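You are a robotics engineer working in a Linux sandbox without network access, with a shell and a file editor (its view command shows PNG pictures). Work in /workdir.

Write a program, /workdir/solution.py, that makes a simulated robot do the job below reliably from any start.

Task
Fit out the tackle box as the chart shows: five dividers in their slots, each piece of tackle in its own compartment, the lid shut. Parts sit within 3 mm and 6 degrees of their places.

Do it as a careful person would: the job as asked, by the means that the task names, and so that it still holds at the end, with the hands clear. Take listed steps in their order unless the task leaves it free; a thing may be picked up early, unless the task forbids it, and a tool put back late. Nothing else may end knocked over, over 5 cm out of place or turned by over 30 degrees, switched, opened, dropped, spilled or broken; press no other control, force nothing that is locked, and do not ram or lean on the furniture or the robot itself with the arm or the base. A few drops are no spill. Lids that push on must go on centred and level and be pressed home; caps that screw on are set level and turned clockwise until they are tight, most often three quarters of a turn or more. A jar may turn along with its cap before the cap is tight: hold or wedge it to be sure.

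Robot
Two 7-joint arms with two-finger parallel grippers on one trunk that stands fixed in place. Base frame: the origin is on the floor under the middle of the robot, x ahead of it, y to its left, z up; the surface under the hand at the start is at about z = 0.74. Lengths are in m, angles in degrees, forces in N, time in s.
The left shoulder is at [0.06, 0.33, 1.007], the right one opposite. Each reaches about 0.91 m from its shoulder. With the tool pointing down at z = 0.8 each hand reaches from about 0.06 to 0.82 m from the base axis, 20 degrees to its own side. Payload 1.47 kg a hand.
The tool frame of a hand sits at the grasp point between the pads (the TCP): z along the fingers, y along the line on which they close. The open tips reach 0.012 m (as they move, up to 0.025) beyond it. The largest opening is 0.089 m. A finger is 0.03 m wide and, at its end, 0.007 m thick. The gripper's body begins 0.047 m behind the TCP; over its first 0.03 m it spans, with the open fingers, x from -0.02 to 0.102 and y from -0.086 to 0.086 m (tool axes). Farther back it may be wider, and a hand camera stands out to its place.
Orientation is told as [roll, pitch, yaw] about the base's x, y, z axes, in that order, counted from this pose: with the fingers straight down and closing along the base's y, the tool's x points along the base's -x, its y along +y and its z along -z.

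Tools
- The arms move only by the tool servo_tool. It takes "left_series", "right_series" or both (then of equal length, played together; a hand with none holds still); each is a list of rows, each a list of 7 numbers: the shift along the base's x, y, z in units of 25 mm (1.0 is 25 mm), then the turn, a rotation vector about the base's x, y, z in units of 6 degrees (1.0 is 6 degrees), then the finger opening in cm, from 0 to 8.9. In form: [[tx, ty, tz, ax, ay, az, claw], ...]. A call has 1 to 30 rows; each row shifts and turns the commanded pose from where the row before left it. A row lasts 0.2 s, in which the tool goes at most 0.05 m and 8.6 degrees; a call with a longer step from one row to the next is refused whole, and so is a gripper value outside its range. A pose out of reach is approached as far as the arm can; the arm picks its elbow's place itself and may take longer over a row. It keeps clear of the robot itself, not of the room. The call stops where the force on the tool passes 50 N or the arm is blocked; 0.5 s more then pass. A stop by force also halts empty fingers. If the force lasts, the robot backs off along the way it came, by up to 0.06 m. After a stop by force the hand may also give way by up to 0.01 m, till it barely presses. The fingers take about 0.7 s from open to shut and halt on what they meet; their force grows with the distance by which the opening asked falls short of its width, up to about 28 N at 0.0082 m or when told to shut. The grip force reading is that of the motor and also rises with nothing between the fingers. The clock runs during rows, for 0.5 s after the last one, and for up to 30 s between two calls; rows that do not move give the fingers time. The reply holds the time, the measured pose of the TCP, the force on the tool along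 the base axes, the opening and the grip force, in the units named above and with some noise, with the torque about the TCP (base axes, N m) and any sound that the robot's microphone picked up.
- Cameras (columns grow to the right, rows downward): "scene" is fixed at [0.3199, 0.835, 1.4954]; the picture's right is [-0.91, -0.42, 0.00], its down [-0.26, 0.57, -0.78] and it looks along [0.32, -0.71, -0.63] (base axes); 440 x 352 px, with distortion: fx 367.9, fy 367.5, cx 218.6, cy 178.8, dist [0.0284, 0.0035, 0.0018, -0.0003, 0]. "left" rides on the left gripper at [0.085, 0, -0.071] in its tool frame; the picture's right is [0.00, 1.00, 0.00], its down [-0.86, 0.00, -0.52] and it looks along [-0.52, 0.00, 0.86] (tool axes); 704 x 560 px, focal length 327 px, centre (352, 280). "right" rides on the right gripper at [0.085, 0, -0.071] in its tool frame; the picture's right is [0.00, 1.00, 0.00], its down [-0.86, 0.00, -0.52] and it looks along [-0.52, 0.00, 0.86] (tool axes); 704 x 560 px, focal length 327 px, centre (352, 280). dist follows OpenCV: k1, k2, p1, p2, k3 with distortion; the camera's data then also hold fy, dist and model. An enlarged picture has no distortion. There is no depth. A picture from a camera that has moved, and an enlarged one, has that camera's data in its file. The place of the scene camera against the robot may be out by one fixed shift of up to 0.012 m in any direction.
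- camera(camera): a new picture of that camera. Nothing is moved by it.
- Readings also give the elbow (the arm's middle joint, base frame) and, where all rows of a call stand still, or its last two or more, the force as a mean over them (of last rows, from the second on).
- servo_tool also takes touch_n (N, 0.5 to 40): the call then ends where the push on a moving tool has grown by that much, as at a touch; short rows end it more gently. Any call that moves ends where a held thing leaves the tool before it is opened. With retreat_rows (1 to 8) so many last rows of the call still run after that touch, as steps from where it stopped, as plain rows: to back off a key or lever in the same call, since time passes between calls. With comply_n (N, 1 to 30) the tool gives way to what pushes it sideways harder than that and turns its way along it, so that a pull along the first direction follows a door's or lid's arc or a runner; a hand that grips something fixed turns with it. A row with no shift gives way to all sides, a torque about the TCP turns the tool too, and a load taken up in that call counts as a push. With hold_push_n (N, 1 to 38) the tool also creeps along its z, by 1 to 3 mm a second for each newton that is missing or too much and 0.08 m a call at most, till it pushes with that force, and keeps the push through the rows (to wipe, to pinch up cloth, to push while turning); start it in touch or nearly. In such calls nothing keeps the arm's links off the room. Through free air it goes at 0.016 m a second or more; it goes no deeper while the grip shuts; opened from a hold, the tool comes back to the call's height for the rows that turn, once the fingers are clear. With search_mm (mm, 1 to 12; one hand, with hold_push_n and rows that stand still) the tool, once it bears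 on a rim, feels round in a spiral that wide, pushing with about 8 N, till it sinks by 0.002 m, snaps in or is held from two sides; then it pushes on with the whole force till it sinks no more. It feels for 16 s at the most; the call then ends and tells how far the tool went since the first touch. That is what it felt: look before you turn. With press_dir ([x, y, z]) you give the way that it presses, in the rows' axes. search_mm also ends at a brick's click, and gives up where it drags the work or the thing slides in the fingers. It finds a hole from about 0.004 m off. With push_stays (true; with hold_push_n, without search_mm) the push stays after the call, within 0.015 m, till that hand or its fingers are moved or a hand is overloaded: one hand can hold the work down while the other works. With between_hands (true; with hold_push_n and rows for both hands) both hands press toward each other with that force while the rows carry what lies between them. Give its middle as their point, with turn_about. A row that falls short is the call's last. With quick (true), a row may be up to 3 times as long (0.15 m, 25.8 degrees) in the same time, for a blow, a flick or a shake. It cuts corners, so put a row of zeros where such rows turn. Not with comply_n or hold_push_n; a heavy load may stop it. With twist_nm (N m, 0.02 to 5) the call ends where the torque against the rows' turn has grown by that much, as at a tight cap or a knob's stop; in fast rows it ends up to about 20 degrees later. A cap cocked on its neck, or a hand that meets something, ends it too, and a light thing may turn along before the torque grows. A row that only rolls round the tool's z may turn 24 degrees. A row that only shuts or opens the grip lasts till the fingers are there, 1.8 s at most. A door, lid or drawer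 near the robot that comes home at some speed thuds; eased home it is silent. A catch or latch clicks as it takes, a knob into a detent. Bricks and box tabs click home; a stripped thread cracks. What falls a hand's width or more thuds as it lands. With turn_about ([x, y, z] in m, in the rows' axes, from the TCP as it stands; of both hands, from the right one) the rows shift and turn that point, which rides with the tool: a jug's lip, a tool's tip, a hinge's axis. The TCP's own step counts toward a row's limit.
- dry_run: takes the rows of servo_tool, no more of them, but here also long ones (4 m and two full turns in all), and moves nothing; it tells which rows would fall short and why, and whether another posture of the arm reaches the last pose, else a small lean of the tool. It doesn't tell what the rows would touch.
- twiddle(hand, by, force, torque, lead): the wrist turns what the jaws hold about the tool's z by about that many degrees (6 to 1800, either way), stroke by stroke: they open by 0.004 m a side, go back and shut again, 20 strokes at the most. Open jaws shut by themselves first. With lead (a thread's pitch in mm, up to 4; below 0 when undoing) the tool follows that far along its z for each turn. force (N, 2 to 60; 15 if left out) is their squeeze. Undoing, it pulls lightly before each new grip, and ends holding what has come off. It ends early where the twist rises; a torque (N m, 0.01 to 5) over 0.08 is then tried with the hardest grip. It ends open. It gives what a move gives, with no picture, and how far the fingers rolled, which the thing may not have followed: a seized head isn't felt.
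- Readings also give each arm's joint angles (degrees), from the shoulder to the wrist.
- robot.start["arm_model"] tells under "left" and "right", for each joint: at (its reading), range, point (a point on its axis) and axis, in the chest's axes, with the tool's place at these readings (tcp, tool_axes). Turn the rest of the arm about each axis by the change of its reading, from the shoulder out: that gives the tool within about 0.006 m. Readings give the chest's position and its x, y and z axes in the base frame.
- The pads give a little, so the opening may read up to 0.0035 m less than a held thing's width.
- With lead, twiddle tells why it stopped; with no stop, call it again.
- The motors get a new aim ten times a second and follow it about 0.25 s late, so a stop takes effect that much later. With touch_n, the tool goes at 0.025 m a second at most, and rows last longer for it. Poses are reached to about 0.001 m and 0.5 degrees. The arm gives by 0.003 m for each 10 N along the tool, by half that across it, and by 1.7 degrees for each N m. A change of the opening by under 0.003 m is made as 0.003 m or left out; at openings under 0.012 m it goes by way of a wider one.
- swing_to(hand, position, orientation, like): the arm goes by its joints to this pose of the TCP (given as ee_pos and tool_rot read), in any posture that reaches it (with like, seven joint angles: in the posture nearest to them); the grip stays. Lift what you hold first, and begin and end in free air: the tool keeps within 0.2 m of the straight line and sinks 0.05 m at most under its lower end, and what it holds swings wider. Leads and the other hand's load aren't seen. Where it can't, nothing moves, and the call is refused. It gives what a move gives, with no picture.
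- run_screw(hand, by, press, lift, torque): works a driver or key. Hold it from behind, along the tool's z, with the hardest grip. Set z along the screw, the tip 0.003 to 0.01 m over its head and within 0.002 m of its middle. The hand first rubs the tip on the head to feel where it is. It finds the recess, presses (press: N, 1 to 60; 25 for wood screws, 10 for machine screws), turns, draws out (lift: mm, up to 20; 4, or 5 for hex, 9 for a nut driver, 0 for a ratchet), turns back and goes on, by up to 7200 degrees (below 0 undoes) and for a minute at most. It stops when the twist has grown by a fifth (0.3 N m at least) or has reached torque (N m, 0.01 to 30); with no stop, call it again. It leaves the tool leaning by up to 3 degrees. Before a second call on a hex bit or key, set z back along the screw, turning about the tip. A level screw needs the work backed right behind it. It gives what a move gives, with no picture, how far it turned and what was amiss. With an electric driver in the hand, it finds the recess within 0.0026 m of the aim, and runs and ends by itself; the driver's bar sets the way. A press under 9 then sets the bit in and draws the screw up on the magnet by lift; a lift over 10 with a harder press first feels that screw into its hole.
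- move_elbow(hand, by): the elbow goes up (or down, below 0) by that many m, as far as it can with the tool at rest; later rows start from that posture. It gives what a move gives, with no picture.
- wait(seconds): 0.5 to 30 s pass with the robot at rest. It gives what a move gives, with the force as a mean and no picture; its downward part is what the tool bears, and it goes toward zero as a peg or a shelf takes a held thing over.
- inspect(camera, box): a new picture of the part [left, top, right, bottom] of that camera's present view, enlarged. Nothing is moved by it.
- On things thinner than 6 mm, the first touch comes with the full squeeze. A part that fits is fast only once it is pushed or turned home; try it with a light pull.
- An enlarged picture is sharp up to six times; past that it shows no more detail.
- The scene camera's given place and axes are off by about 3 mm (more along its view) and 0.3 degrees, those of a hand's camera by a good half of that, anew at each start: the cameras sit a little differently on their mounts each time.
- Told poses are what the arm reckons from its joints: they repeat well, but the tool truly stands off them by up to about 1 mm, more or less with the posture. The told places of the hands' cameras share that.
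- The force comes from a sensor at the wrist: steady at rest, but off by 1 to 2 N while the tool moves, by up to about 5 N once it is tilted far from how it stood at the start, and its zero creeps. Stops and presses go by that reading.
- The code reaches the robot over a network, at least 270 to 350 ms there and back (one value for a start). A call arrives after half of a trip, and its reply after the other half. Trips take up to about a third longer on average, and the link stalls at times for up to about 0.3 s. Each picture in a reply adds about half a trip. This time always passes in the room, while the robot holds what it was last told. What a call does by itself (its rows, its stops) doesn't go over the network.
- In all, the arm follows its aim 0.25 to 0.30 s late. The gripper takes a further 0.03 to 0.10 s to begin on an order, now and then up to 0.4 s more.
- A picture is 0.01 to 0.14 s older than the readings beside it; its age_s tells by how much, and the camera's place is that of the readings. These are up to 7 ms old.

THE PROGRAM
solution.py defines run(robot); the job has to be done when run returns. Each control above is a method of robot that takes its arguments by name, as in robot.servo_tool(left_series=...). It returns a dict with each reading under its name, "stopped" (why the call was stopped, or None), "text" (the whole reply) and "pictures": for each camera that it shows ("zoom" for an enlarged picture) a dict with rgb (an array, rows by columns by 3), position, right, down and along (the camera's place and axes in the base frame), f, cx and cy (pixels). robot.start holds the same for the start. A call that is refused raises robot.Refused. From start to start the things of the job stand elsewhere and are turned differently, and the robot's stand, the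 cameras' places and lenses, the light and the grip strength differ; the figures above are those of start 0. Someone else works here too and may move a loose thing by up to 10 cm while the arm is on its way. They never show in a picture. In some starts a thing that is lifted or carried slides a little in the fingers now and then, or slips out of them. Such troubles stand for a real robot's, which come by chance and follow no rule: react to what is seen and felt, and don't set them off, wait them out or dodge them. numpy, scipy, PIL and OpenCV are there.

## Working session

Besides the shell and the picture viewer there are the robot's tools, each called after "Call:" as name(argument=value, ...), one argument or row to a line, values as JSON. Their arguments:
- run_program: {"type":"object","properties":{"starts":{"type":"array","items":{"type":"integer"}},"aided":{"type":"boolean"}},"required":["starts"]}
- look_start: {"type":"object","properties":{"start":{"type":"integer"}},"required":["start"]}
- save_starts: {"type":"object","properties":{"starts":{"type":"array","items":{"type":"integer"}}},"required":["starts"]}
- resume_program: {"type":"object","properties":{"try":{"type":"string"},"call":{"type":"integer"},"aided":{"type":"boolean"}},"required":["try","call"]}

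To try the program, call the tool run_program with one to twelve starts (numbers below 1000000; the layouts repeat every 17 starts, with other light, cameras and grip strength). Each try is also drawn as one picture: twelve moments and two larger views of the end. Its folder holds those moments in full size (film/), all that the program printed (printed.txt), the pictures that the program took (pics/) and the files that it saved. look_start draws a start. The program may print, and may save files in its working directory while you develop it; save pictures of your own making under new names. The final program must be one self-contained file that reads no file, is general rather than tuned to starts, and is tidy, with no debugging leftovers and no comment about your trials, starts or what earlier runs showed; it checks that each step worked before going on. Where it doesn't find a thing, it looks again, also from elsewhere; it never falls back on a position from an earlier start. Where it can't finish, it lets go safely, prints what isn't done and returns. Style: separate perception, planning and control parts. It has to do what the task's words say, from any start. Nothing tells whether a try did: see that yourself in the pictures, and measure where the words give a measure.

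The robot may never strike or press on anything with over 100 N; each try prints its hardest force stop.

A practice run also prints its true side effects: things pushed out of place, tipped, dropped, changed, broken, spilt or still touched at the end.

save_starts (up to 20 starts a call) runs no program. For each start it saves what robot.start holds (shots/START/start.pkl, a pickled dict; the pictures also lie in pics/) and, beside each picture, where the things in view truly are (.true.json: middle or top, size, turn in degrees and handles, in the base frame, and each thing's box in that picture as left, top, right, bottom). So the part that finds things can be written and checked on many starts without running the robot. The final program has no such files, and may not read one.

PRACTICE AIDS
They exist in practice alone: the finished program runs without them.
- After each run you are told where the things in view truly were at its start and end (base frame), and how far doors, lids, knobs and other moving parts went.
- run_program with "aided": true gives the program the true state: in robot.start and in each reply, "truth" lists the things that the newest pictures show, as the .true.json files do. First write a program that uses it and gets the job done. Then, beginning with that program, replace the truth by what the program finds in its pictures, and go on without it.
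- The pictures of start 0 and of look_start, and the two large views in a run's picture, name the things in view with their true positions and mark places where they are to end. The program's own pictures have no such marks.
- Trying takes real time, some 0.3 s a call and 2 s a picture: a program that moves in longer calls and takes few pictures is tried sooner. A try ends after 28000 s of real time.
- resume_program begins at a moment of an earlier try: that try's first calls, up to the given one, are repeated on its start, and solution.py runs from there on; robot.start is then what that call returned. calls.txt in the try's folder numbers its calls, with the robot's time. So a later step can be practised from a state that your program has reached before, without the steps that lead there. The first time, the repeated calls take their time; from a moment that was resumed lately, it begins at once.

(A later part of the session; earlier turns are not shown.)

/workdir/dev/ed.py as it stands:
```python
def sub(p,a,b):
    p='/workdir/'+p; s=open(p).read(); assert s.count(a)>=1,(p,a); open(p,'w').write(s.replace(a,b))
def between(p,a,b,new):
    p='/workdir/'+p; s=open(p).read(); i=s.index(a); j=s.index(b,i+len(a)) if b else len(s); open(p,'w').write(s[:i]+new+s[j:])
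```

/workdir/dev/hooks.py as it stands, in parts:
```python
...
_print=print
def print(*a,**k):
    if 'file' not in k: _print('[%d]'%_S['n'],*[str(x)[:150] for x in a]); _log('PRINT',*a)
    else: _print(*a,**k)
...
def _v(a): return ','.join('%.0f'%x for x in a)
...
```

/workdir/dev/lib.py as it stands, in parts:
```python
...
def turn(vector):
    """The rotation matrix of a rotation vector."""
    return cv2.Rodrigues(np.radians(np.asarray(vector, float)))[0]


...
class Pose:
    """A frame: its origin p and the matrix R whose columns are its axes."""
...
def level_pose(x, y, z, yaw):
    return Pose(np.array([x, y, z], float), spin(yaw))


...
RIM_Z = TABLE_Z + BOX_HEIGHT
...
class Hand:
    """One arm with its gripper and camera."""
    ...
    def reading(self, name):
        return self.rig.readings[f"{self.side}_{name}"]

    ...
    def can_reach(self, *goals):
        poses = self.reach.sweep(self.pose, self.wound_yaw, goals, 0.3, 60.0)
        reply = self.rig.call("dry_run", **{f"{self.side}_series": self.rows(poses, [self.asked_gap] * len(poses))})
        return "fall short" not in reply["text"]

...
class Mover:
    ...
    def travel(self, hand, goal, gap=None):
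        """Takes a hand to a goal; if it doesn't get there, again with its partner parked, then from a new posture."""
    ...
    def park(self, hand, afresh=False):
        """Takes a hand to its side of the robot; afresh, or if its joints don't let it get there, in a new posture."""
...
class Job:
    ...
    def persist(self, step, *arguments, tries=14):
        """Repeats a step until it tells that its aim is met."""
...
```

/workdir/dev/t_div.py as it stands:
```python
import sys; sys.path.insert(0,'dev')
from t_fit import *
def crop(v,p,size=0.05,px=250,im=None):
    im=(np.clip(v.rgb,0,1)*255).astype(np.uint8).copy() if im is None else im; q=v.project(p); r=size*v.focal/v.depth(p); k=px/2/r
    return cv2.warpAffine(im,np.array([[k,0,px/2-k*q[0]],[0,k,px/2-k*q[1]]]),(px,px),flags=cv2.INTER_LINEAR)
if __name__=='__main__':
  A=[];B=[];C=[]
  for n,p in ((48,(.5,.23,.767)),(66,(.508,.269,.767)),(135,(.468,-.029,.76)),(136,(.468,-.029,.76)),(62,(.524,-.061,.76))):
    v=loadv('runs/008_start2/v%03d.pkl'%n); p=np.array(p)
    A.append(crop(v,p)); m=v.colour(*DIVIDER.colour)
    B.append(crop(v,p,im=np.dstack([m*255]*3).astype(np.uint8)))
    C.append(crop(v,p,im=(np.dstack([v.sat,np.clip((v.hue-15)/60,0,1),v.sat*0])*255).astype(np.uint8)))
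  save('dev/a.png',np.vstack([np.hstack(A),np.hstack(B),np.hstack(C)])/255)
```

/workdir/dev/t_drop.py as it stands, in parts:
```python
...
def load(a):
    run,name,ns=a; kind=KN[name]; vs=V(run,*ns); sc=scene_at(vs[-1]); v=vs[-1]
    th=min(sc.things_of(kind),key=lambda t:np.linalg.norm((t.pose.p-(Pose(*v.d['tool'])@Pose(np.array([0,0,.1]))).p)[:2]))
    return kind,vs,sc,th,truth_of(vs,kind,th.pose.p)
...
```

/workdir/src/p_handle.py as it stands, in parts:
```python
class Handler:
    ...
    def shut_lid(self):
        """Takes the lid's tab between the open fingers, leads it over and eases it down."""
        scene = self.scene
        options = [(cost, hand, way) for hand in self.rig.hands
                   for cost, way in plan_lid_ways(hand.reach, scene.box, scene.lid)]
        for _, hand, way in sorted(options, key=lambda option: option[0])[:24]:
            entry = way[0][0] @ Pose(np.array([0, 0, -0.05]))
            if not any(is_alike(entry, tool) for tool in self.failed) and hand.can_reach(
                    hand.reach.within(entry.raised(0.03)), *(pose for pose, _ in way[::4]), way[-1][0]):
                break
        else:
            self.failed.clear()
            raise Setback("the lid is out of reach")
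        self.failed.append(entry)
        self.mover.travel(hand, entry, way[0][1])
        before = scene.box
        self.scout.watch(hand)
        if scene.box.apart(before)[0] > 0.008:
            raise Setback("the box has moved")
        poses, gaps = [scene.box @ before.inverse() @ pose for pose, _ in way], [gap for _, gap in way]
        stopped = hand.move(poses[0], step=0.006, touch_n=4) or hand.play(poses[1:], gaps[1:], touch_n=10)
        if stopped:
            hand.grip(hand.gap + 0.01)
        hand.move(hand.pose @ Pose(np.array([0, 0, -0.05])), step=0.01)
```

```bash
cd /workdir && cat src/j_plan.py && ls runs | tail -30 && cat dev/lg.sh && cat dev/hooks.py
```

```text
# ======================================================================================================================
# Planning
# ======================================================================================================================

@dataclass(frozen=True, eq=False)
class Reach:
    """What one arm can reach, from its model."""
    shoulder: np.ndarray
    length: float
    wrist_back: float
    wrist_aside: float
    sign: int

    @staticmethod
    def of(readings, side):
        model = readings["arm_model"][side]
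        points = np.array(model["point"])
        wrist = Pose(np.array(model["tcp"]), np.array(model["tool_axes"]).T).local(points[5])
        length = np.linalg.norm(points[3] - points[1]) + np.linalg.norm(points[5] - points[3])
        return Reach(points[1] + readings["chest position"], length, -wrist[2], np.hypot(*wrist[:2]),
                     1 if side == "left" else -1)

    def spare(self, tool):
        """How much farther the arm could stretch at that pose."""
        shoulder = tool.local(self.shoulder)
        return self.length - np.hypot(shoulder[2] + self.wrist_back, np.hypot(*shoulder[:2]) - self.wrist_aside)

    def middle_yaw(self, tool):
        """The yaw at which the last joint is in the middle of its range of nearly one turn."""
        return heading(tool.p - self.wrist_back * tool.R[:, 2] - self.shoulder) + 180 * self.sign

    def within(self, tool, spare=0.02):
        """The pose, drawn toward the shoulder until the arm has that much to spare."""
        toward = unit((self.shoulder - tool.p) * [1, 1, 0])
        poses = (tool.shifted(toward * way) for way in np.arange(0, 0.4, 0.01))
        return next((pose for pose in poses if self.spare(pose) >= spare), tool)

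    def strain(self, tool):
        """A cost for a pose that stretches the arm or winds up the wrist; infinite out of reach."""
        spare = self.spare(tool)
        if spare < 0.012:
            return np.inf
        spare_turn = 180 - abs(wrap(lean_and_yaw(tool.R)[1] - self.middle_yaw(tool)))
        return 150 * max(0.035 - spare, 0) + max(25 - spare_turn, 0) * (0.15 if spare > 0.08 else 0.4)

    def sweep(self, start, yaw, goals, step, turn_step=8.0):
        """Poses along straight moves through the goals, which turn the way round that the last joint allows."""
        poses = []
        for goal in goals:
            lean, (last_lean, last_yaw) = lean_and_yaw(start.R)[0], lean_and_yaw(goal.R)
            last_yaw, middle = yaw + wrap(last_yaw - yaw), self.middle_yaw(goal)
            if abs(last_yaw - middle) > 183 and (abs(last_yaw - yaw) > 20 or np.linalg.norm(goal.p - start.p) > 0.12):
                last_yaw = middle + wrap(last_yaw - middle)
            angle = np.linalg.norm(last_lean - lean) + abs(last_yaw - yaw)
            count = int(np.ceil(max(np.linalg.norm(goal.p - start.p) / step, angle / turn_step, 1)))
            poses += [Pose(start.p + t * (goal.p - start.p),
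                           turn(lean + t * (last_lean - lean)) @ spin(yaw + t * (last_yaw - yaw)) @ FINGERS_DOWN)
                      for t in np.arange(1, count + 1) / count]
            start, yaw = goal, last_yaw
        return poses


def lean_cost(rise):
    """A cost for a tool whose fingers point along a direction with that z."""
    return (np.degrees(np.arccos(np.clip(-rise, -1, 1))) / 12) ** 2


@lru_cache(maxsize=None)
def hand_points(fifths_of_mm):
    gap = fifths_of_mm / 5000
    return (np.concatenate([block.surface(0.004) for block in finger_blocks(gap)]),
            np.concatenate([block.surface(0.014) for block in body_blocks(gap)]))


def finger_points(tool, gap):
    return tool.apply(hand_points(round(gap * 5000))[0])


def body_points(tool, gap):
    return tool.apply(hand_points(round(gap * 5000))[1])


def distances(points, obstacles, enough):
    """The least distance of the points from each obstacle that may be nearer than enough; below 0 inside it."""
    columns = np.ascontiguousarray(points.T)
    low, high = columns.min(1), columns.max(1)
    middle, radius = (low + high) / 2, np.linalg.norm(high - low) / 2
    return (float(obstacle.distance(points).min()) for obstacle in obstacles
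            if obstacle.distance(middle) - radius < enough)


def clearance(points, obstacles, enough=0.03):
    return min([enough, *distances(points, obstacles, enough)])


def is_clear(points, obstacles, margin):
    return all(distance >= margin for distance in distances(points, obstacles, margin))


def hand_clearance(tool, gap, obstacles, enough=0.03):
    return clearance(body_points(tool, gap), obstacles, clearance(finger_points(tool, gap), obstacles, enough))


def nearby(obstacles, point, radius):
    """The obstacles within a radius of a point, nearest first."""
    return sorted((obstacle for obstacle in obstacles if obstacle.distance(point) < radius),
                  key=lambda obstacle: obstacle.distance(point))

035_start15
036_start35
036_start37
036_start45
036_start49
037_start102
037_start104
037_start106
037_start107
037_start108
037_start109
037_start114
037_start115
038_start120
038_start122
038_start127
038_start128
038_start129
038_start130
038_start133
038_start134
038_start135
044_start133
044_start200
044_start205
044_start220
044_start246
044_start250
044_start285
044_start289
#!/bin/sh
# usage: lg.sh run from to
grep -v " dry \|grip 0\|lifted F" /workdir/runs/$1*/log.txt | awk -F'[][ ]' -v a=${2:-0} -v b=${3:-9999} '$2>=a && $2<=b' | sed 's/ [0-9]*s\]/]/; s/ (right hand)//; s/ (left hand)//' | cut -c1-${W:-135}

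# ---- dev hooks
import pickle as _pk, time as _tm, traceback as _tb
_S=dict(n=0,truth={},job=None,t0=_tm.time(),div=[],log=open('log.txt','w'),stops=0)
_KEY={'minnow':'minnow','pencil':'pencil','crank':'crank','popper':'popper','sinker':'sinker','bead tub':'tub','float':'float','leader spool':'spool','divider':'yellow divider'}
def _log(*a):
    print('[%d %.0fs]'%(_S['n'],_S['job'].rig.readings['t'] if _S['job'] else 0),*a,file=_S['log'],flush=True)
_print=print
def print(*a,**k):
    if 'file' not in k: _print('[%d]'%_S['n'],*[str(x)[:150] for x in a]); _log('PRINT',*a)
    else: _print(*a,**k)
_call=Rig.call
def _c(self,control,**a):
    _S['n']+=1
    if _S['n']==_S.get('limit',1150): raise KeyboardInterrupt
    r=_call(self,control,**a)
    if r.get('truth') and control in('camera','inspect'):
        _S['last']=r['truth']
    extra=[l[:160] for l in r['text'].split('\n') if control=='servo_tool' and not l.startswith(('left_','right_','chest','t:')) and 'joints allow' not in l and l.strip()]
    if extra: _log('  reply',str(extra)[:130])
    if control=='dry_run' and 'fall short' in r['text']: _log('  dry',r['text'][:200].replace('\n',' '))
    if control=='swing_to': _log('unwound',a['hand'],_v(r[a['hand']+'_joint angles']))
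    return r
Rig.call=_c
_look=Hand.look
def _l(self,at=None,zoom=1.0):
    v=_look(self,at,zoom); sc=_S['job'].scene; v.n=_S['n']; v.truth=_S.get('last')
    if _S.get('keep',True):
        _pk.dump(dict(pic=dict(rgb=(v.rgb*self.white*255).round().astype(np.uint8),position=v.camera.p,right=v.camera.R[:,0],down=v.camera.R[:,1],along=v.camera.R[:,2],f=v.focal,cx=v.centre[0]+.5,cy=v.centre[1]+.5),white=self.white,hands=[(b.pose.p,b.pose.R,b.half) for b in v.hands],truth=v.truth,box=sc.box and (sc.box.p,sc.box.R),side=self.side,seated=set(sc.seated),things=[(t.kind.name,t.pose.p,t.pose.R,t.match) for t in sc.things],tool=(self.pose.p,self.pose.R),load=self.load and (self.load.kind.name,self.load.pose.p,self.load.pose.R,self.load.width),board=sc.board and (sc.board.p,sc.board.R),rack=sc.rack and (sc.rack.p,sc.rack.R)),open('v%03d.pkl'%v.n,'wb'))
    return v
Hand.look=_l
def _tr(kind,p):
    c=[t for t in (_S.get('last') or []) if _KEY[kind.name] in t['name']]
    return min(c,key=lambda t:np.linalg.norm(np.array(t['centre'])-p)) if c else None
def _v(a): return ','.join('%.0f'%x for x in a)
def _err(kind,pose):
    t=_tr(kind,pose.p); tilt=angle_between(pose.R[:,2],UP)
    if not t: return 'at %s y%.0f t%.0f'%(_v(pose.p*1000),pose.yaw,tilt)
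    return 'err %s yaw %.0f tilt %.0f/%s'%(_v((pose.p-t['centre'])*1000),wrap(pose.yaw-t['yaw']-(90 if kind is DIVIDER else 180),180 if kind is DIVIDER else 360) if kind.form!='round' else 0,tilt,t['tilt'])
def _wrap(cls,name,after=None,before=None):
    f=getattr(cls,name); static=isinstance(cls.__dict__[name],staticmethod)
    def g(*a,**k):
        if before: before(*a,**k)
        t=_tm.time(); r=f(*a,**k); _S['dt']=_tm.time()-t
        if after: after(r,*a,**k)
        return r
    setattr(cls,name,staticmethod(g) if static else g)
def _t(p): return '%s y%.0f l%.0f'%(_v(p.p*1000),lean_and_yaw(p.R)[1],angle_between(p.R[:,2],-UP))
def _inbox(s,t):
    if t.kind is DIVIDER or not s.scene.is_over_box(t.pose.p): return ''
    c=s.scene.chart.compartments[t.kind]; return 'OFF %s y%.0f'%(_v((s.scene.box.local(t.pose.p)-c.middle)[:2]*1000),wrap(t.pose.yaw-s.scene.box.yaw-90))
_wrap(Scout,'inspect',lambda r,s,t:_log('inspect',r,t.kind.name,'m%.2f'%t.match,_err(t.kind,t.pose),_inbox(s,t),[v.n for v in t.views]))
_wrap(Scout,'confirm',lambda r,s,h,t:_log('confirm',r,'m%.2f %s'%(t.match,_err(t.kind,t.pose))))
_wrap(Scout,'in_hand',lambda r,s,h:_log('in_hand',r,_err(h.load.kind,h.pose@h.load.pose),'moved %.1fmm %.1fdeg'%(1000*_S['held'].apart(h.load.pose)[0],_S['held'].apart(h.load.pose)[1]),'gap',h.gap),lambda s,h:_S.update(held=h.load.pose))
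_wrap(Scout,'survey',lambda r,s,h,k,w=False:_log('survey',h.side,w,' '.join('%s %.2f'%(t.kind.name[:3],t.match) for t in s.scene.things if t.kind in k),'board',s.scene.board and _v(s.scene.board.p*1000),'rack',s.scene.rack and _v(s.scene.rack.p*1000)))
_wrap(Scout,'calibrate',lambda r,s,h:_log('cal',h.side,h.mount_error.p.round(4),turn_vector(h.mount_error.R).round(2),s.scene.box.p.round(4),round(s.scene.box.yaw,1)))
_wrap(Scout,'read_chart',lambda r,s:_log('chart',s.scene.chart.slots,[(c.lane,c.left,c.head) for c in s.scene.chart.compartments.values()]))
_wrap(Scout,'check_slot',lambda r,s,sl,v=None:_log('slot',sl,sl in s.scene.seated,_err(DIVIDER,divider_seat(s.scene.box,*sl))))
_wrap(Handler,'choose',lambda r,s,t,re,b=():_log('choose',t.kind.name,'%.0fs'%_S['dt'],r and '%s %s open %.0f/%.1f -> %s drop %.0f shift %.0f'%(r[0].side,_t(r[1].tool),1000*r[1].opening,1000*r[1].load.width,_t(r[2].tool),1000*r[2].drop,1000*np.linalg.norm(r[2].shift))))
_wrap(Handler,'pick',lambda r,s,h,t,g:_log('picked gap',h.gap))
_wrap(Handler,'drag',lambda r,s,h,t,g:(print if r else _log)('drag',t.kind.name,r,len(g),_t(h.pose),'%.0fs'%_S['dt']))
_wrap(Handler,'put_on_table',lambda r,s,h,t:print('set down',s.scene.things[-1].kind.name,_v(s.scene.things[-1].pose.p*1000)))
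_wrap(Handler,'let_go',None,lambda s,h,o,d:_log('let go',_t(h.pose),'drop %.0f'%(1000*d),'F',h.reading('ft_force')))
_gr=Hand.grip
def _g(self,gap):
    g=self.gap; _gr(self,gap)
    if _S.get('letting'): _log('   grip',g,'ask %.4f'%gap,'->',self.gap)
Hand.grip=_g
_wrap(Handler,'let_go',lambda r,s,h,o,d:(_S.update(letting=0),_log('   lifted F',h.reading('ft_force'))),lambda *a:_S.update(letting=1))
_wrap(Scout,'look_at_lid',lambda r,s:_log('lid',s.scene.lid,[t.get('now') for t in _S.get('last') or [] if 'lid' in t['name']]))
_mb=Scene.move_box
def _m(self,box):
    if self.box is not None and self.box.apart(box)[0]>0.006: print('box moved',_v((box.p-self.box.p)*1000))
    _mb(self,box)
Scene.move_box=_m
_att=Job.attempt
def _a(self,step,*a):
    def g(*a):
        try: return step(*a)
        except (ValueError,cv2.error): _print(_tb.format_exc()[-700:]); raise
    return _att(self,g,*a)
Job.attempt=_a
def _verdict(job):
    T={}
    for cam in ('scene','left','right'):
        for t in job.rig.call('camera',camera=cam).get('truth') or []: T[t['name'],str(t['centre'])]=t
    T=list(T.values()); b=[t for t in T if t['name']=='tackle box']
    if not b: return
    box=level_pose(*b[0]['centre'][:2],RIM_Z,b[0]['yaw']+90); out=[]
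    for k,c in job.scene.chart.compartments.items():
        for t in T:
            if _KEY[k.name] in t['name']:
                d=(box.local(t['centre'])-c.middle)*1000; out.append('%s %.0f,%.0f,%.0f%s t%d'%(k.name[:3],d[0],d[1],d[2]+33-1000*k.half[2],' y%d'%wrap(t['yaw']+180-box.yaw-90) if k.form=='long' else '',t['tilt']))
    _print('END',' | '.join(out),'lid',[t['now'] for t in T if 'lid' in t['name']])
def _main(job): job.do()
def run(robot):
    job=_S['job']=Job(robot)
    try:
        _main(job)
    except (Exception,KeyboardInterrupt): _print(_tb.format_exc()[-900:])
    finally:
        if job.scene.chart: _verdict(job)
        job.finish()
        _print('calls',_S['n'],'t',job.rig.readings['t'],'real %.0f'%(_tm.time()-_S['t0']))
```

```bash
cd /workdir && W=260 dev/lg.sh 038_start120 440 520; grep -n "dry" runs/038_start120/log.txt | tail; sed -n 455,500p runs/038_start120/calls.txt | cut -c1-200
```

```text
[443] in_hand True err 1,0,-0 yaw -0 tilt 7/7 moved 0.0mm 0.0deg gap 0.0119
[444] let go 640,-0,773 y89 l7 drop 2 F [-0.1, 0.4, 0.0]
[452] inspect True minnow m0.85 err 1,-0,-0 yaw -1 tilt 0/0 OFF 2,-0 y-3 [449, 452]
[458] slot (0, 1) True err 0,0,-0 yaw 0 tilt 0/0
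[458] slot (0, 4) True err -1,0,-0 yaw 0 tilt 0/0
[458] slot (1, 2) True err -0,-0,-0 yaw 0 tilt 0/0
[458] slot (1, 5) True err -1,-0,-0 yaw 0 tilt 0/0
[458] slot (2, 3) True err -0,-0,-0 yaw 0 tilt 0/0
[462] lid 125.0 []
[468]   reply ['right hand out of reach, approached as far as the arm can: row 7 (row 7: joint 1 at its end (1 is at the shoulder); short by 0.0
[475] lid 125.0 []
[477] lid 125.0 []
[482]   reply ['right hand out of reach, approached as far as the arm can: row 5 (row 5: joint 1 at its end (1 is at the shoulder); short by 0.0
[488] lid 125.0 []
[490] lid 125.0 []
[498]   reply ['heard: click']
[504] lid 0.5 [-0.0]
[511] PRINT The tackle box is fitted out and shut.
455 888.2 s camera
456 888.8 s dry_run
457 892.1 s servo_tool
458 892.4 s camera
459 893.7 s dry_run
460 897.7 s servo_tool
461 898.0 s camera
462 898.5 s camera
463 899.5 s dry_run
464 906.3 s servo_tool
465 908.8 s servo_tool
466 909.1 s camera
467 909.6 s camera
468 912.4 s servo_tool
469 914.8 s servo_tool
470 916.8 s servo_tool
471 917.1 s dry_run
472 924.0 s servo_tool
473 925.7 s servo_tool
474 926.0 s camera
475 926.5 s camera
476 927.0 s camera
477 927.6 s camera
478 928.5 s dry_run
479 931.4 s servo_tool
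480 931.7 s camera
481 932.2 s camera
482 934.4 s servo_tool
483 936.0 s servo_tool
484 938.0 s servo_tool
485 938.4 s dry_run
486 942.0 s servo_tool
487 942.3 s camera
488 942.9 s camera
489 943.4 s camera
490 943.9 s camera
491 944.8 s dry_run
492 951.8 s servo_tool
493 953.9 s servo_tool
494 954.2 s camera
495 954.7 s camera
496 957.7 s servo_tool
497 967.3 s servo_tool
498 975.4 s servo_tool
499 977.2 s servo_tool
500 977.6 s dry_run
```

```bash
cd /workdir && cat dev/t_seat.py dev/t_rack.py dev/t_drop.py; cat dev/build.sh
```

```text
from t_drop import *
# is_seated per single view, against the truth, over all views of some runs
def f(a):
    run,n=a; v=V(run,n)[0]
    if not v.d['truth'] or not v.d['box']: return []
    sc=scene_at(v); b=[t for t in v.d['truth'] if t['name']=='tackle box']; out=[]
    if not b or np.linalg.norm(np.array(b[0]['centre'][:2])-sc.box.p[:2])>.004 or v.d['load']: return []
    lid=[t.get('now') for t in v.d['truth'] if 'lid' in t['name']]
    if lid and lid[0]<110: return []
    for sl in SL:
        seat=divider_seat(sc.box,*sl)
        if not v.faces(seat.p,0.) or v.depth(seat.p)>.25: continue
        t=truth_of([v],DIVIDER,seat.p); there=bool(t and np.linalg.norm(np.array(t['centre'])-seat.p)<.004)
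        sc2=scene_at(v) ; sc2.seated.discard(sl)
        edge=seat.apply(grid(np.linspace(-0.018, 0.018, 9), [0.0], [DIVIDER.half[2]]))
        if (~v.hidden(v.project(edge),v.depth(edge)-.004,sc2.screens())).sum()>4: out.append((run,n,sl,there or sl in sc.seated,is_seated([v],seat,sc2.screens())))
    return out
jobs=[(r,int(os.path.basename(x)[1:-4])) for r in sys.argv[1:] for x in sorted(glob.glob('runs/%s/v???.pkl'%r))[10:110:2]]
with mp.Pool(2) as p: R=sum(p.map(f,jobs),[])
from collections import Counter
print(Counter(r[3:] for r in R)); print([(r[0][-2:],r[1],r[2],r[3]) for r in R if r[3]!=r[4]][:40])
from sc import *
import re,sys
# all confirm views of racked dividers in the runs: match by sight_racked at occupied and empty places
for run in sys.argv[1:]:
    log=open(glob.glob('/workdir/runs/%s*/log.txt'%run)[0]).read().split('\n')
    for i,l in enumerate(log):
        if ' confirm ' in l and any('choose divider' in x for x in log[max(0,i-4):i]):
            n=int(re.match(r'\[(\d+)',l).group(1))
            try: v=V(run,n)[0]
            except Exception as e: continue
            sc=scene_at(v)
            rack=follow_board([v],RACK,sc.rack,sc.screens())
            tool=Pose(*v.d['tool']); place=min(rack_places(rack),key=lambda p:np.linalg.norm((p.p-tool.p)[:2]))
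            out=[]
            for p in rack_places(rack):
                t=truth_of([v],DIVIDER,p.p); there=t and np.linalg.norm(np.array(t['centre'])-p.p)<.012
                out.append('%s%.2f%s'%('*' if p.apart(place)[0]<.01 else '',sight_racked([v],rack,p,sc.screens()).match,'D%d'%t['tilt'] if there else ''))
            print(run,n,l.split('confirm')[1][:6],' '.join(out))
import os; os.environ['OMP_NUM_THREADS']='1'; os.environ['OPENBLAS_NUM_THREADS']='1'
from sc import *
import re, multiprocessing as mp
cv2.setNumThreads(1)
class FS(Scout):
    def __init__(s,sc): s.scene=sc
def cases(runs,names):
    for run in runs:
        seen=[]
        for l in open(glob.glob('/workdir/runs/%s*/log.txt'%run)[0]):
            m=re.search(r'inspect True (.*?) m\d.*\[([\d, ]+)\]',l)
            if m and m[1] in names:
                ns=eval('[%s]'%m[2]); v=V(run,ns[-1])[0]; sc=scene_at(v); c=sc.things_of(KN[m[1]])
                if not c or not v.d['truth']: continue
                th=min(c,key=lambda t:np.linalg.norm((t.pose.p-(Pose(*v.d['tool'])@Pose(np.array([0,0,.1]))).p)[:2])); t=truth_of([v],KN[m[1]],th.pose.p)
                if t and sum(np.linalg.norm(np.array(t['centre'])-x)<.003 for x in seen)<2:
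                    seen.append(np.array(t['centre'])); yield run,m[1],ns
def load(a):
    run,name,ns=a; kind=KN[name]; vs=V(run,*ns); sc=scene_at(vs[-1]); v=vs[-1]
    th=min(sc.things_of(kind),key=lambda t:np.linalg.norm((t.pose.p-(Pose(*v.d['tool'])@Pose(np.array([0,0,.1]))).p)[:2]))
    return kind,vs,sc,th,truth_of(vs,kind,th.pose.p)
def one(a):
    kind,vs,sc,th,t=load(a); t0=time.time()
    s=sight_again(vs,th,sc.things,sc.screens(th))
    if s is None: return '%s %s %s NONE'%a
    s=FS(sc).come_to_rest(vs,s,sc.screens(th)); z=s.pose.apply(kind.points)[:,2]
    d=(s.pose.p-t['centre'])*1000; dz=(np.array([z.min(),z.max()])-t['foot_top_z'])*1000
    y=0 if kind.form=='round' else wrap(s.pose.yaw-t['yaw']-(90 if kind is DIVIDER else 180),180 if kind is DIVIDER else 360)
    if kind is DIVIDER and t['tilt']>30: y=0
    bad=np.abs(d).max()>3.5 or np.abs(dz).max()>3.5 or abs(y)>6
    return '%s%s %s %s m%.2f d %s z %s yaw %.0f tilt %.0f/%s at %s ft %s %.1fs'%('BAD ' if bad else '',*a,s.match,','.join('%.0f'%x for x in d),','.join('%.0f'%x for x in dz),y,angle_between(s.pose.R[:,2],UP),t['tilt'],t['centre'],t['foot_top_z'],time.time()-t0)
if __name__=='__main__':
    jobs=list(cases(sys.argv[2:],sys.argv[1].split(',')))
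    with mp.Pool(2) as p:
        for r in p.map(one,jobs): print(r.replace('_start','_'))
#!/bin/bash
# build.sh [extra files]: library -> dev/lib.py ; library + extra -> solution.py
cd /workdir; cat src/*.py > dev/lib.py
if [ "$1" == "lib" ]; then exit; fi
cat src/*.py "$@" > solution.py
```

```bash
cd /workdir && ls -t dev | head -50; grep -l "scene_at\|_pk.load\|restore" dev/x*.py; cat dev/sc.py; grep -n "468 \|482 " runs/038_start120/log.txt; ls runs/038_start120 | head -20; grep -n "out of reach" runs/03[4-9]*/log.txt runs/04*/log.txt | cut -c1-220
```

```text
lib.py
t_lid3.py
t_tub.py
b.png
a.png
t_lid2.py
t_gain.py
data.py
t220b.py
t_chart3.py
t_chart.py
t_chart2.py
t220.py
drags.py
t_w4.py
t_light.py
t_white3.py
lib_old.py
t_white2.py
white.pkl
t_white.py
t133.py
t_ib6.py
t_ib7.py
t_ib3.py
t_ib5.py
t_ib4.py
t_ib2.py
ib.pkl
ib.py
t_show.py
t_tab.py
t_inbox.py
meas.py
t_sp.py
t_fl.py
t_fl3.py
t_fl2.py
after.txt
before.txt
t_glare2.py
glare.pkl
t_glare.py
unused.py
reg.py
t_drop.py
t_sh.py
x36.py
t_roll.py
t_a.py
import sys; sys.path.insert(0,'/workdir/dev')
from t_div import *
from t_plan import CELLS,SL
KN={k.name:k for k in (*TACKLE,DIVIDER)}
KEY={'minnow':'minnow','pencil':'pencil','crank':'crank','popper':'popper','sinker':'sinker','bead tub':'tub','float':'float','leader spool':'spool','divider':'yellow divider'}
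def V(run,*ns): return [loadv(glob.glob('/workdir/runs/%s*/'%run)[0]+'v%03d.pkl'%n) for n in ns]
def scene_at(v):
    d=v.d; sc=Scene(Pose(*d['box'])); b=follow_box(v,sc.box)
    sc.seated=set(d['seated']); sc.things=[Sighting(KN[n],Pose(p,R),m) for n,p,R,m in d['things']]
    sc.chart=Chart(SL,{k:Compartment(*c) for k,c in CELLS.items()},Block(Pose(np.array([3.,0,0])),np.ones(3)*.1))
    if d.get('board'): sc.board=Pose(*d['board'])
    if d.get('rack'): sc.rack=Pose(*d['rack'])
    if b is not None: sc.move_box(b)
    return sc
def truth_of(vs,kind,p=None):
    c=[t for v in vs for t in v.d['truth'] or [] if KEY[kind.name] in t['name']]
    return min(c,key=lambda t:0 if p is None else np.linalg.norm(np.array(t['centre'])-p)) if c else None
def fmt(a): return ','.join('%.1f'%x for x in a)
def drawb(v,kind,pose,blocks,reach=0.004,size=0.06,px=240):
    im=(np.clip(v.rgb,0,1)**0.7*255).astype(np.uint8).copy(); q=v.project(pose.p); r=size*v.focal/v.depth(pose.p); k=px/2/r
    M=np.array([[k,0,px/2-k*q[0]],[0,k,px/2-k*q[1]]]); im=cv2.warpAffine(im,M,(px,px),flags=cv2.INTER_CUBIC)
    for o in outlines(v,kind,pose): cv2.polylines(im,[np.round((o*k+M[:,2])*8).astype(np.int32)],True,(0,255,255),1,cv2.LINE_AA,3)
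    for p in border(v,kind,pose,reach,blocks): cv2.circle(im,tuple(np.round(p*k+M[:,2]).astype(int).tolist()),0,(255,0,0),2)
    return im
def mont(n,ims,cols):
    ims=list(ims)
    while len(ims)%cols: ims.append(ims[0]*0)
    save(n,np.vstack([np.hstack(ims[i:i+cols]) for i in range(0,len(ims),cols)])/255)
147:[468 912s]   reply ['right hand out of reach, approached as far as the arm can: row 7 (row 7: joint 1 at its end (1 is at the shoulder); short by 0.0
150:[482 934s]   reply ['right hand out of reach, approached as far as the arm can: row 5 (row 5: joint 1 at its end (1 is at the shoulder); short by 0.0
calls.txt
film
film.png
log.txt
pics
printed.txt
solution.py
v007.pkl
v009.pkl
v011.pkl
v013.pkl
v015.pkl
v017.pkl
v019.pkl
v021.pkl
v023.pkl
v025.pkl
v028.pkl
v030.pkl
v032.pkl
runs/036_start45/log.txt:46:[137 287s]   reply ['left hand out of reach, approached as far as the arm can: row 7 (row 7: joint 6 at its end (1 is at the shoulder); short by 0.02
runs/036_start45/log.txt:47:[140 298s]   reply ['left hand out of reach, approached as far as the arm can: row 1 (row 1: joint 6 at its end (1 is at the shoulder); short by 0.02
runs/037_start102/log.txt:133:[448 860s]   reply ['right hand out of reach, approached as far as the arm can: row 28 (row 28: joint 6, 7 at its end (1 is at the shoulder); short b
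runs/037_start102/log.txt:134:[449 861s]   reply ['right hand out of reach, approached as far as the arm can: row 1 (row 1: joint 6, 7 at its end (1 is at the shoulder); short by 
runs/038_start120/log.txt:147:[468 912s]   reply ['right hand out of reach, approached as far as the arm can: row 7 (row 7: joint 1 at its end (1 is at the shoulder); short by 0.0
runs/038_start120/log.txt:150:[482 934s]   reply ['right hand out of reach, approached as far as the arm can: row 5 (row 5: joint 1 at its end (1 is at the shoulder); short by 0.0
runs/044_start205/log.txt:202:[532 1041s] PRINT Setback: the lid is out of reach.
runs/044_start250/log.txt:131:[402 786s]   reply ["right hand out of reach, approached as far as the arm can: row 21 (row 21: the arm would meet the robot's body; short by 0.006 m
```

```bash
cd /workdir && sed -n 185,215p runs/044_start205/log.txt | cut -c1-260; echo; sed -n 125,140p runs/044_start250/log.txt | cut -c1-260; echo; sed -n 128,140p runs/037_start102/log.txt | cut -c1-260; grep -n unwound runs/038_start120/log.txt; cat dev/x36.py
```

```text
[489 968s]    lifted F [0.1, -0.4, 0.5]
[489 968s] PRINT set down minnow 458,-20,748
[495 974s] inspect True minnow m0.88 err 1,-2,0 yaw 0 tilt 0/0  [492, 495]
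[499 987s] choose minnow 5s right 458,-56,767 y-91 l0 open 31/12.6 -> 642,-1,772 y-91 l7 drop 2 shift 0
[501 991s] confirm True m0.90 err 1,-2,0 yaw 0 tilt 0/0
[506 1001s] picked gap 0.0115
[512 1005s] in_hand True err 2,-1,-0 yaw -3 tilt 7/7 moved 0.0mm 0.0deg gap 0.0115
[513 1010s] let go 642,-1,772 y-90 l7 drop 0 F [0.3, 0.1, 1.6]
[514 1012s]    grip 0.0115 ask 0.0137 -> 0.0133
[515 1014s]    lifted F [0.4, -0.2, 0.5]
[521 1021s] inspect True minnow m0.85 err 1,-2,-1 yaw -0 tilt 0/0 OFF 2,1 y1 [518, 521]
[528 1036s] slot (0, 1) True err -1,-1,-0 yaw 1 tilt 0/0
[528 1036s] slot (0, 4) True err -1,-1,-0 yaw -0 tilt 0/0
[528 1036s] slot (1, 2) True err -1,-1,-0 yaw -0 tilt 0/0
[528 1036s] slot (1, 5) True err -1,-1,-0 yaw 1 tilt 0/180
[528 1036s] slot (2, 3) True err -0,-1,-0 yaw -0 tilt 0/0
[532 1041s] lid 35.75 []
[532 1041s] PRINT Setback: the lid is out of reach.
[534 1041s] lid 125.0 []
[542 1076s]   reply ['heard: click']
[548 1089s] lid 0.0 [-0.0]
[555 1116s] PRINT The tackle box is fitted out and shut.

[384 734s]    lifted F [0.1, 0.0, -0.3]
[391 747s] inspect True leader spool m0.84 err 0,-1,-0 yaw 0 tilt 0/0 OFF 0,-0 y-86 [387, 391]
[391 747s] choose bead tub 0s None
[394 762s] choose bead tub 7s right 411,-257,774 y-90 l45 open 42/24.0 -> 407,21,774 y-3 l45 drop 5 shift 0
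[396 769s] confirm True m0.88 err -0,-0,0 yaw 0 tilt 180/180
[401 779s] picked gap 0.024
[402 786s]   reply ["right hand out of reach, approached as far as the arm can: row 21 (row 21: the arm would meet the robot's body; short by 0.006 m
[404 790s] let go 407,21,773 y-3 l45 drop 5 F [-2.5, -3.2, -1.0]
[405 791s]    grip 0.024 ask 0.0360 -> 0.0355
[406 793s]    lifted F [-2.5, -2.9, -1.3]
[406 793s] PRINT set down bead tub 430,20,752
[412 801s] inspect True bead tub m0.87 err 0,-1,-0 yaw 0 tilt 90/86  [409, 412]
[412 801s] choose bead tub 10s None
[414 820s] unwound right -22,-29,-2,139,-1,71,-163
[415 820s] choose bead tub 6s right 424,19,777 y-2 l34 open 44/25.8 -> 411,21,770 y-3 l28 drop 2 shift 0
[417 824s] confirm True m0.89 err 0,-1,-0 yaw 0 tilt 90/86

[425 789s] slot (1, 5) True at 622,-72,759 y-3 t0
[425 789s] slot (2, 3) True at 680,0,759 y-3 t0
[429 796s] lid 125.0 []
[436 826s]   reply ['heard: click']
[442 838s] lid 0.0 []
[448 860s]   reply ['right hand out of reach, approached as far as the arm can: row 28 (row 28: joint 6, 7 at its end (1 is at the shoulder); short b
[449 861s]   reply ['right hand out of reach, approached as far as the arm can: row 1 (row 1: joint 6, 7 at its end (1 is at the shoulder); short by 
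[450 865s] unwound right -21,-30,-2,139,-1,70,-162
[450 865s] PRINT The tackle box is fitted out and shut.
def _main(job):
    job.persist(job.get_ready,tries=2)
    sc=job.scene
    for kind,moves in ((POPPER,((20,0.045,0),(160,0.045,0),(0,0.0,25),(30,0.03,0),(150,0.03,0),(135,0.025,0),(0,0.0,-25))),(MINNOW,((20,0.04,0),(0,0.0,25),(210,0.03,0)))):
      for ang,length,tw in moves:
        th=job.scout.find(kind); t0=_tr(kind,th.pose.p); pose=th.pose
        out=np.sign((spin(pose.yaw+90)[:,0])@(pose.p-sc.board.p))
        goal=pose.shifted(length*spin(pose.yaw+out*ang)[:,0]).turned(UP*tw*-out)
        job.handler.failed.clear()
        ok=job.attempt(job.handler.drag,job.rig.right,th,[(0.0,goal)])
        th.views=()
        th=job.scout.find(kind); t1=_tr(kind,th.pose.p)
        d=pose.R.T@(np.array(t1['centre'])-t0['centre'])*1000
        _print(kind.name,ang,length,tw,ok,'want',_v(pose.local(goal.p)*1000),'got',_v(d),'turn',wrap(t1['yaw']-t0['yaw']),'want',tw*-out,'tilt',t1['tilt'])
def _verdict(job): pass
```

```bash
cd /workdir && grep " cal " runs/038_start120/log.txt; python3 - <<'E'
import pickle
for n in (461,462):
    d=pickle.load(open('/workdir/runs/038_start120/v%d.pkl'%n,'rb')); print(d['side'],d['white'],d['box'],d['tool'])
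E
cat src/a_head.py | sed -n 1,126p; cat src/c_view.py
```

```text
[13 31s] cal left [-0.0001  0.0001  0.004 ] [-0.13 -0.36  0.38] [ 0.592  -0.0223  0.776 ] -0.2
[32 92s] cal right [ 0.0001  0.0015 -0.002 ] [ 0.03 -0.12  0.27] [ 0.5919 -0.0209  0.776 ] -0.1
left [1.0518423 1.0124527 0.9357048] (array([ 0.5879933 , -0.02068609,  0.776     ]), array([[ 0.99989161,  0.01472286,  0.        ],
       [-0.01472286,  0.99989161,  0.        ],
       [ 0.        ,  0.        ,  1.        ]])) (array([0.4706, 0.1889, 0.9329]), array([[-0.354397  ,  0.87265697,  0.33596514],
       [ 0.63152803,  0.48833207, -0.60224923],
       [-0.68961954, -0.00126392, -0.72417076]]))
right [1.063386   1.000824   0.93578994] (array([ 0.5876109 , -0.02249653,  0.776     ]), array([[ 0.99984459,  0.01762965,  0.        ],
       [-0.01762965,  0.99984459,  0.        ],
       [ 0.        ,  0.        ,  1.        ]])) (array([ 0.4652, -0.2266,  0.9338]), array([[-0.37235561, -0.85840416,  0.35283651],
       [-0.6197038 ,  0.51296777,  0.59399602],
       [-0.69088241,  0.00252363, -0.72296274]]))
"""Fits out a tackle box as its chart shows: dividers, then tackle, then the lid.

The file has six parts: geometry, the models of the things, perception, planning, control, and the job itself.
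Lengths are in metres and angles in degrees.
"""
import heapq
from collections import Counter
from dataclasses import dataclass, field, replace
from functools import cached_property, lru_cache, partial, reduce
from itertools import islice, product, takewhile

import cv2
import numpy as np
from scipy import ndimage
from scipy.optimize import least_squares, linear_sum_assignment
from scipy.spatial import ConvexHull
from scipy.spatial.transform import Rotation

# ======================================================================================================================
# Geometry
# ======================================================================================================================

UP = np.array([0.0, 0.0, 1.0])
FINGERS_DOWN = np.diag([-1.0, 1.0, -1.0])


def turn(vector):
    """The rotation matrix of a rotation vector."""
    return cv2.Rodrigues(np.radians(np.asarray(vector, float)))[0]


def turn_vector(matrix):
    return Rotation.from_matrix(matrix).as_rotvec(degrees=True)


def spin(yaw):
    return turn(UP * yaw)


def unit(vector):
    return np.asarray(vector, float) / np.linalg.norm(vector)


def wrap(angle, period=360.0):
    return (angle + period / 2) % period - period / 2


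def cross(a, b):
    return np.array([a[1] * b[2] - a[2] * b[1], a[2] * b[0] - a[0] * b[2], a[0] * b[1] - a[1] * b[0]])


def angle_between(a, b):
    return float(np.degrees(np.arctan2(np.linalg.norm(cross(a, b)), np.dot(a, b))))


def heading(vector):
    return float(np.degrees(np.arctan2(vector[1], vector[0])))


def swing(source, target):
    """The shortest rotation vector that takes one direction to another."""
    axis = cross(source, target)
    return axis / max(np.linalg.norm(axis), 1e-12) * angle_between(source, target)


def grid(*axes):
    return np.stack(np.meshgrid(*axes, indexing="ij"), -1).reshape(-1, len(axes))


@dataclass(frozen=True, eq=False)
class Pose:
    """A frame: its origin p and the matrix R whose columns are its axes."""
    p: np.ndarray = field(default_factory=lambda: np.zeros(3))
    R: np.ndarray = field(default_factory=lambda: np.eye(3))

    def __matmul__(self, other):
        return Pose(self.p + self.R @ other.p, self.R @ other.R)

    def inverse(self):
        return Pose(-self.R.T @ self.p, self.R.T)

    def apply(self, points):
        return np.asarray(points, float) @ self.R.T + self.p

    def local(self, points):
        return (np.asarray(points, float) - self.p) @ self.R

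    def shifted(self, vector):
        return Pose(self.p + vector, self.R)

    def turned(self, vector):
        """Turned about its own origin by a rotation vector given in the base's axes."""
        return Pose(self.p, turn(vector) @ self.R)

    def raised(self, height):
        return self.shifted(UP * height)

    def at_height(self, z):
        return self.raised(z - self.p[2])

    def turned_about(self, point, vector):
        return Pose(point + turn(vector) @ (self.p - point), turn(vector) @ self.R)

    def apart(self, other):
        """The distance and the angle between two poses."""
        return float(np.linalg.norm(self.p - other.p)), float(np.linalg.norm(turn_vector(self.R @ other.R.T)))

    @property
    def yaw(self):
        return heading(self.R[:, 0])


def level_pose(x, y, z, yaw):
    return Pose(np.array([x, y, z], float), spin(yaw))


def tool_pose(position, yaw=0.0, pitch=0.0, roll=0.0):
    """A tool pose with the fingers down; a positive pitch swings the finger tips toward the hand camera's side."""
    return Pose(np.array(position, float), spin(yaw) @ turn([0, pitch, 0]) @ turn([roll, 0, 0]) @ FINGERS_DOWN)


def lean_and_yaw(matrix):
    """Splits a tool's orientation into a yaw of the upright tool and a lean (a rotation vector) after it."""
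    lean = swing(-UP, matrix[:, 2])
    return lean, heading((turn(-lean) @ matrix @ FINGERS_DOWN)[:, 0])


# ======================================================================================================================
# Perception
# ======================================================================================================================

TINTS = 80


def white_point(picture):
    """A camera's colour cast, from the grey floor that shows beside the warmer wood in a picture's upper half."""
    rgb = np.asarray(picture["rgb"], np.float32) / 255
    rgb = cv2.GaussianBlur(rgb[:len(rgb) // 2], (0, 0), 1.5).reshape(-1, 3)
    rgb = rgb[(rgb.min(1) > 0.08) & (rgb.max(1) < 0.95)]
    if len(rgb) < 500:
        return np.ones(3, np.float32)
    coolness = np.log(rgb[:, 2] / rgb[:, 0])
    white = np.median(rgb[coolness > np.percentile(coolness, 90) - 0.15], 0)
    return white / white.mean()


class View:
    """A hand camera's picture with the camera's pose, corrected for its colour cast and the error of its mount."""

    def __init__(self, picture, side, mount_error, white, hands):
        axes = np.column_stack([picture["right"], picture["down"], picture["along"]])
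        self.told = Pose(np.array(picture["position"], float), Rotation.from_matrix(axes).as_matrix())
        self.camera = self.told @ mount_error
        self.focal = float(picture["f"])
        self.centre = np.array([picture["cx"], picture["cy"]], float) - 0.5
        self.rgb = np.minimum(np.asarray(picture["rgb"], np.float32) / 255 / white, 1 / white.max())
        self.hue, self.sat, self.val = cv2.split(cv2.cvtColor(cv2.GaussianBlur(self.rgb, (0, 0), 0.8),
                                                              cv2.COLOR_RGB2HSV))
        self.side, self.hands, self._masks = side, list(hands), {}

    @cached_property
    def tint(self):
        """Each pixel's colour, apart from its brightness, as two indices below TINTS."""
        level = np.log(cv2.GaussianBlur(self.rgb, (0, 0), 0.8) + 0.04)
        return np.clip((level[..., [0, 2]] - level[..., [1]]) / 0.03 + TINTS / 2, 0, TINTS - 1).astype(np.uint8)

    def project(self, points):
        local = self.camera.local(points)
        return local[..., :2] / np.maximum(local[..., 2:], 1e-3) * self.focal + self.centre

    def rays(self, pixels):
        flat = (np.asarray(pixels, float) - self.centre) / self.focal
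        return np.concatenate([flat, np.ones_like(flat[..., :1])], -1) @ self.camera.R.T

    def on_level(self, pixels, z):
        rays = self.rays(pixels)
        return self.camera.p + rays * (z - self.camera.p[2]) / np.minimum(rays[..., 2:], -1e-3)

    def sample(self, image, points, outside=0.0):
        """The image's values where the points appear."""
        pixels = self.project(points)
        return ndimage.map_coordinates(np.asarray(image, np.float32), [pixels[..., 1], pixels[..., 0]], order=1,
                                       cval=outside)

    def hidden(self, pixels, depth, blocks=()):
        """Which pixels lie outside the picture, or show a hand or one of the blocks nearer than the depth."""
        rays, size = self.rays(pixels), np.array(self.val.shape[::-1])
        result = ((pixels < 2) | (pixels > size - 3)).any(-1)
        for block in [*self.hands, *blocks]:
            result |= block.grown(0.0015).entry(self.camera.p, rays) < depth
        return result

    def pixel(self, point):
        return np.clip(np.round(self.project(point)), 0, np.array(self.val.shape[::-1]) - 1).astype(int)

    def faces(self, point, radius):
        """Whether a ball round the point comes into the picture."""
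        depth, outside = self.depth(point), np.linalg.norm(self.project(point) - self.pixel(point))
        return depth > 0.04 and outside < 1 + radius * self.focal / depth

    def depth(self, point):
        return self.camera.local(point)[..., 2]

    def colour(self, hue, sat=(0, 1), val=(0, 1)):
        """The mask of pixels within the given ranges."""
        if (hue, sat, val) not in self._masks:
            self._masks[hue, sat, val] = (((self.hue - hue[0]) % 360 <= hue[1] - hue[0]) & (self.sat >= sat[0])
                                          & (self.sat <= sat[1]) & (self.val >= val[0])
                                          & (np.minimum(self.val, 1) <= val[1]))
        return self._masks[hue, sat, val]

    def own_colour(self, kind):
        return reduce(np.logical_or, (self.colour(*shade) for shade in kind.shades), self.colour(*kind.colour))
```

```bash
cd /workdir && python3 - <<'E'
import sys; sys.path.insert(0,'/workdir/dev')
from ed import *
sub('src/p_handle.py','''        self.mover.travel(hand, entry, way[0][1])
        before = scene.box
''','''        self.mover.travel(hand, entry, way[0][1])
        if not hand.can_reach(*(pose for pose, _ in way[::4]), way[-1][0]):
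            self.mover.park(hand, afresh=True)
            self.mover.travel(hand, entry, way[0][1])
        before = scene.box
''')
E
cat > dev/x37.py <<'E'
_cr=Hand.can_reach
def _cr2(self,*g):
    r=_cr(self,*g); _print('can_reach',self.side,len(g),r,_v(self.reading('joint angles'))); return r
Hand.can_reach=_cr2
_pl=Hand.play
def _pl2(self,p,g,**o):
    r=_pl(self,p,g,**o); _print('play',self.side,len(p),r,_v(self.reading('joint angles'))); return r
Hand.play=_pl2
def _main(job):
    job.rig.left.white=np.array([1.0518,1.0125,0.9357],np.float32); job.rig.right.white=np.array([1.0634,1.0008,0.9358],np.float32)
    job.rig.left.mount_error=Pose(np.array([-0.0001,0.0001,0.004]),turn([-0.13,-0.36,0.38]))
    job.rig.right.mount_error=Pose(np.array([0.0001,0.0015,-0.002]),turn([0.03,-0.12,0.27]))
    job.scene.box=level_pose(0.5878,-0.0215,RIM_Z,-0.9)
    _print(job.persist(job.shut,tries=5))
E
dev/build.sh dev/hooks.py dev/x37.py; grep -n "arm_model" dev/x*.py | head -3; python3 - <<'E'
import pickle
d=pickle.load(open('/workdir/shots/0/start.pkl','rb')); print(d.keys())
E
```

```text
dict_keys(['stopped', 'text', 't', 'left_ee_pos', 'left_tool_rot', 'left_ft_force', 'left_ft_torque', 'left_finger_gap', 'left_grip_force', 'left_joint angles', 'left_elbow', 'right_ee_pos', 'right_tool_rot', 'right_ft_force', 'right_ft_torque', 'right_finger_gap', 'right_grip_force', 'right_joint angles', 'right_elbow', 'chest position', 'chest axes', 'pictures', 'arm_model'])
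```

Call:
resume_program(
  try="038_start120",
  call=462,
  aided=true,
)

```text
start 120: the program ran to its end; ended at 981 s after 26 calls; force stops 0; side effects: none; picture: runs/045_start120/film.png
truly, at the start (base frame, m): tackle box middle [0.592, -0.021, 0.758], turned -90.0 degrees; yellow divider middle [0.565, 0.3, 0.767], turned -90.0 degrees; yellow divider middle [0.565, 0.26, 0.767], turned -90.0 degrees; yellow divider middle [0.565, 0.22, 0.767], turned -90.0 degrees; yellow divider middle [0.565, 0.18, 0.767], turned -90.0 degrees; yellow divider middle [0.565, 0.14, 0.767], turned -90.0 degrees; green minnow lure middle [0.432, -0.373, 0.748], turned -76.0 degrees; pink pencil lure middle [0.54, -0.285, 0.76], turned -90.0 degrees; orange crank lure middle [0.53, -0.404, 0.76], turned -90.0 degrees; red popper lure middle [0.522, -0.494, 0.748], turned 38.0 degrees; bell sinker middle [0.583, -0.405, 0.763], turned -90.0 degrees; purple bead tub middle [0.405, -0.122, 0.751], turned -123.0 degrees; white float middle [0.703, -0.292, 0.749], turned -170.0 degrees; blue leader spool middle [0.68, -0.417, 0.758], turned 121.0 degrees; tackle box lid middle [0.727, -0.021, 0.847], turned to 125.0 degrees (shut 0.0, open 125.0); tackle board middle [0.565, -0.335, 0.75], turned -90.0 degrees
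truly, at the end (base frame, m): tackle box middle [0.588, -0.021, 0.758], turned -91.0 degrees; yellow divider middle [0.536, 0.055, 0.759], turned -91.0 degrees; yellow divider middle [0.589, 0.017, 0.759], turned -91.0 degrees; yellow divider middle [0.642, -0.021, 0.759], turned 89.0 degrees; yellow divider middle [0.534, -0.058, 0.759], turned -91.0 degrees; yellow divider middle [0.588, -0.096, 0.759], turned -91.0 degrees; green minnow lure middle [0.644, 0.035, 0.752], turned -93.0 degrees; pink pencil lure middle [0.642, -0.078, 0.752], turned -91.0 degrees; orange crank lure middle [0.589, 0.056, 0.752], turned -93.0 degrees; red popper lure middle [0.587, -0.038, 0.752], turned -89.0 degrees; purple bead tub middle [0.537, 0.073, 0.755], turned -171.0 degrees; white float middle [0.535, 0.0, 0.752], turned -92.0 degrees; blue leader spool middle [0.533, -0.095, 0.752], turned 126.0 degrees; tackle board middle [0.565, -0.335, 0.75], turned -90.0 degrees; divider board middle [0.565, 0.218, 0.75], turned -90.0 degrees
truly, parts that move: tackle box lid turns from 0 (shut) to 125 (open) degrees: 125 at the start, -0 to 125 on the way, -0 at the end
can_reach right 17 True 56,-31,-52,155,31,23,97
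play right 34 None 175,-68,-98,56,-84,83,-37
can_reach right 16 False 175,-68,-98,56,-84,83,-37
play right 15 None 75,-87,-49,132,-58,116,-104
play right 15 None 16,45,18,60,-26,60,-51
play right 9 None 17,52,17,57,-27,56,-51
play right 56 None 32,23,16,132,-114,46,58
play right 5 None 34,15,19,139,-107,47,56
can_reach right 1 True 34,15,19,139,-107,47,56
play right 35 None -102,76,100,151,-64,40,165
True
play left 41 None 50,-58,-51,136,-42,90,-123
play right 41 None -93,99,136,130,-64,130,-97
[26] Not done: the dividers; the tackle.
calls 26 t 981.2 real 310
```

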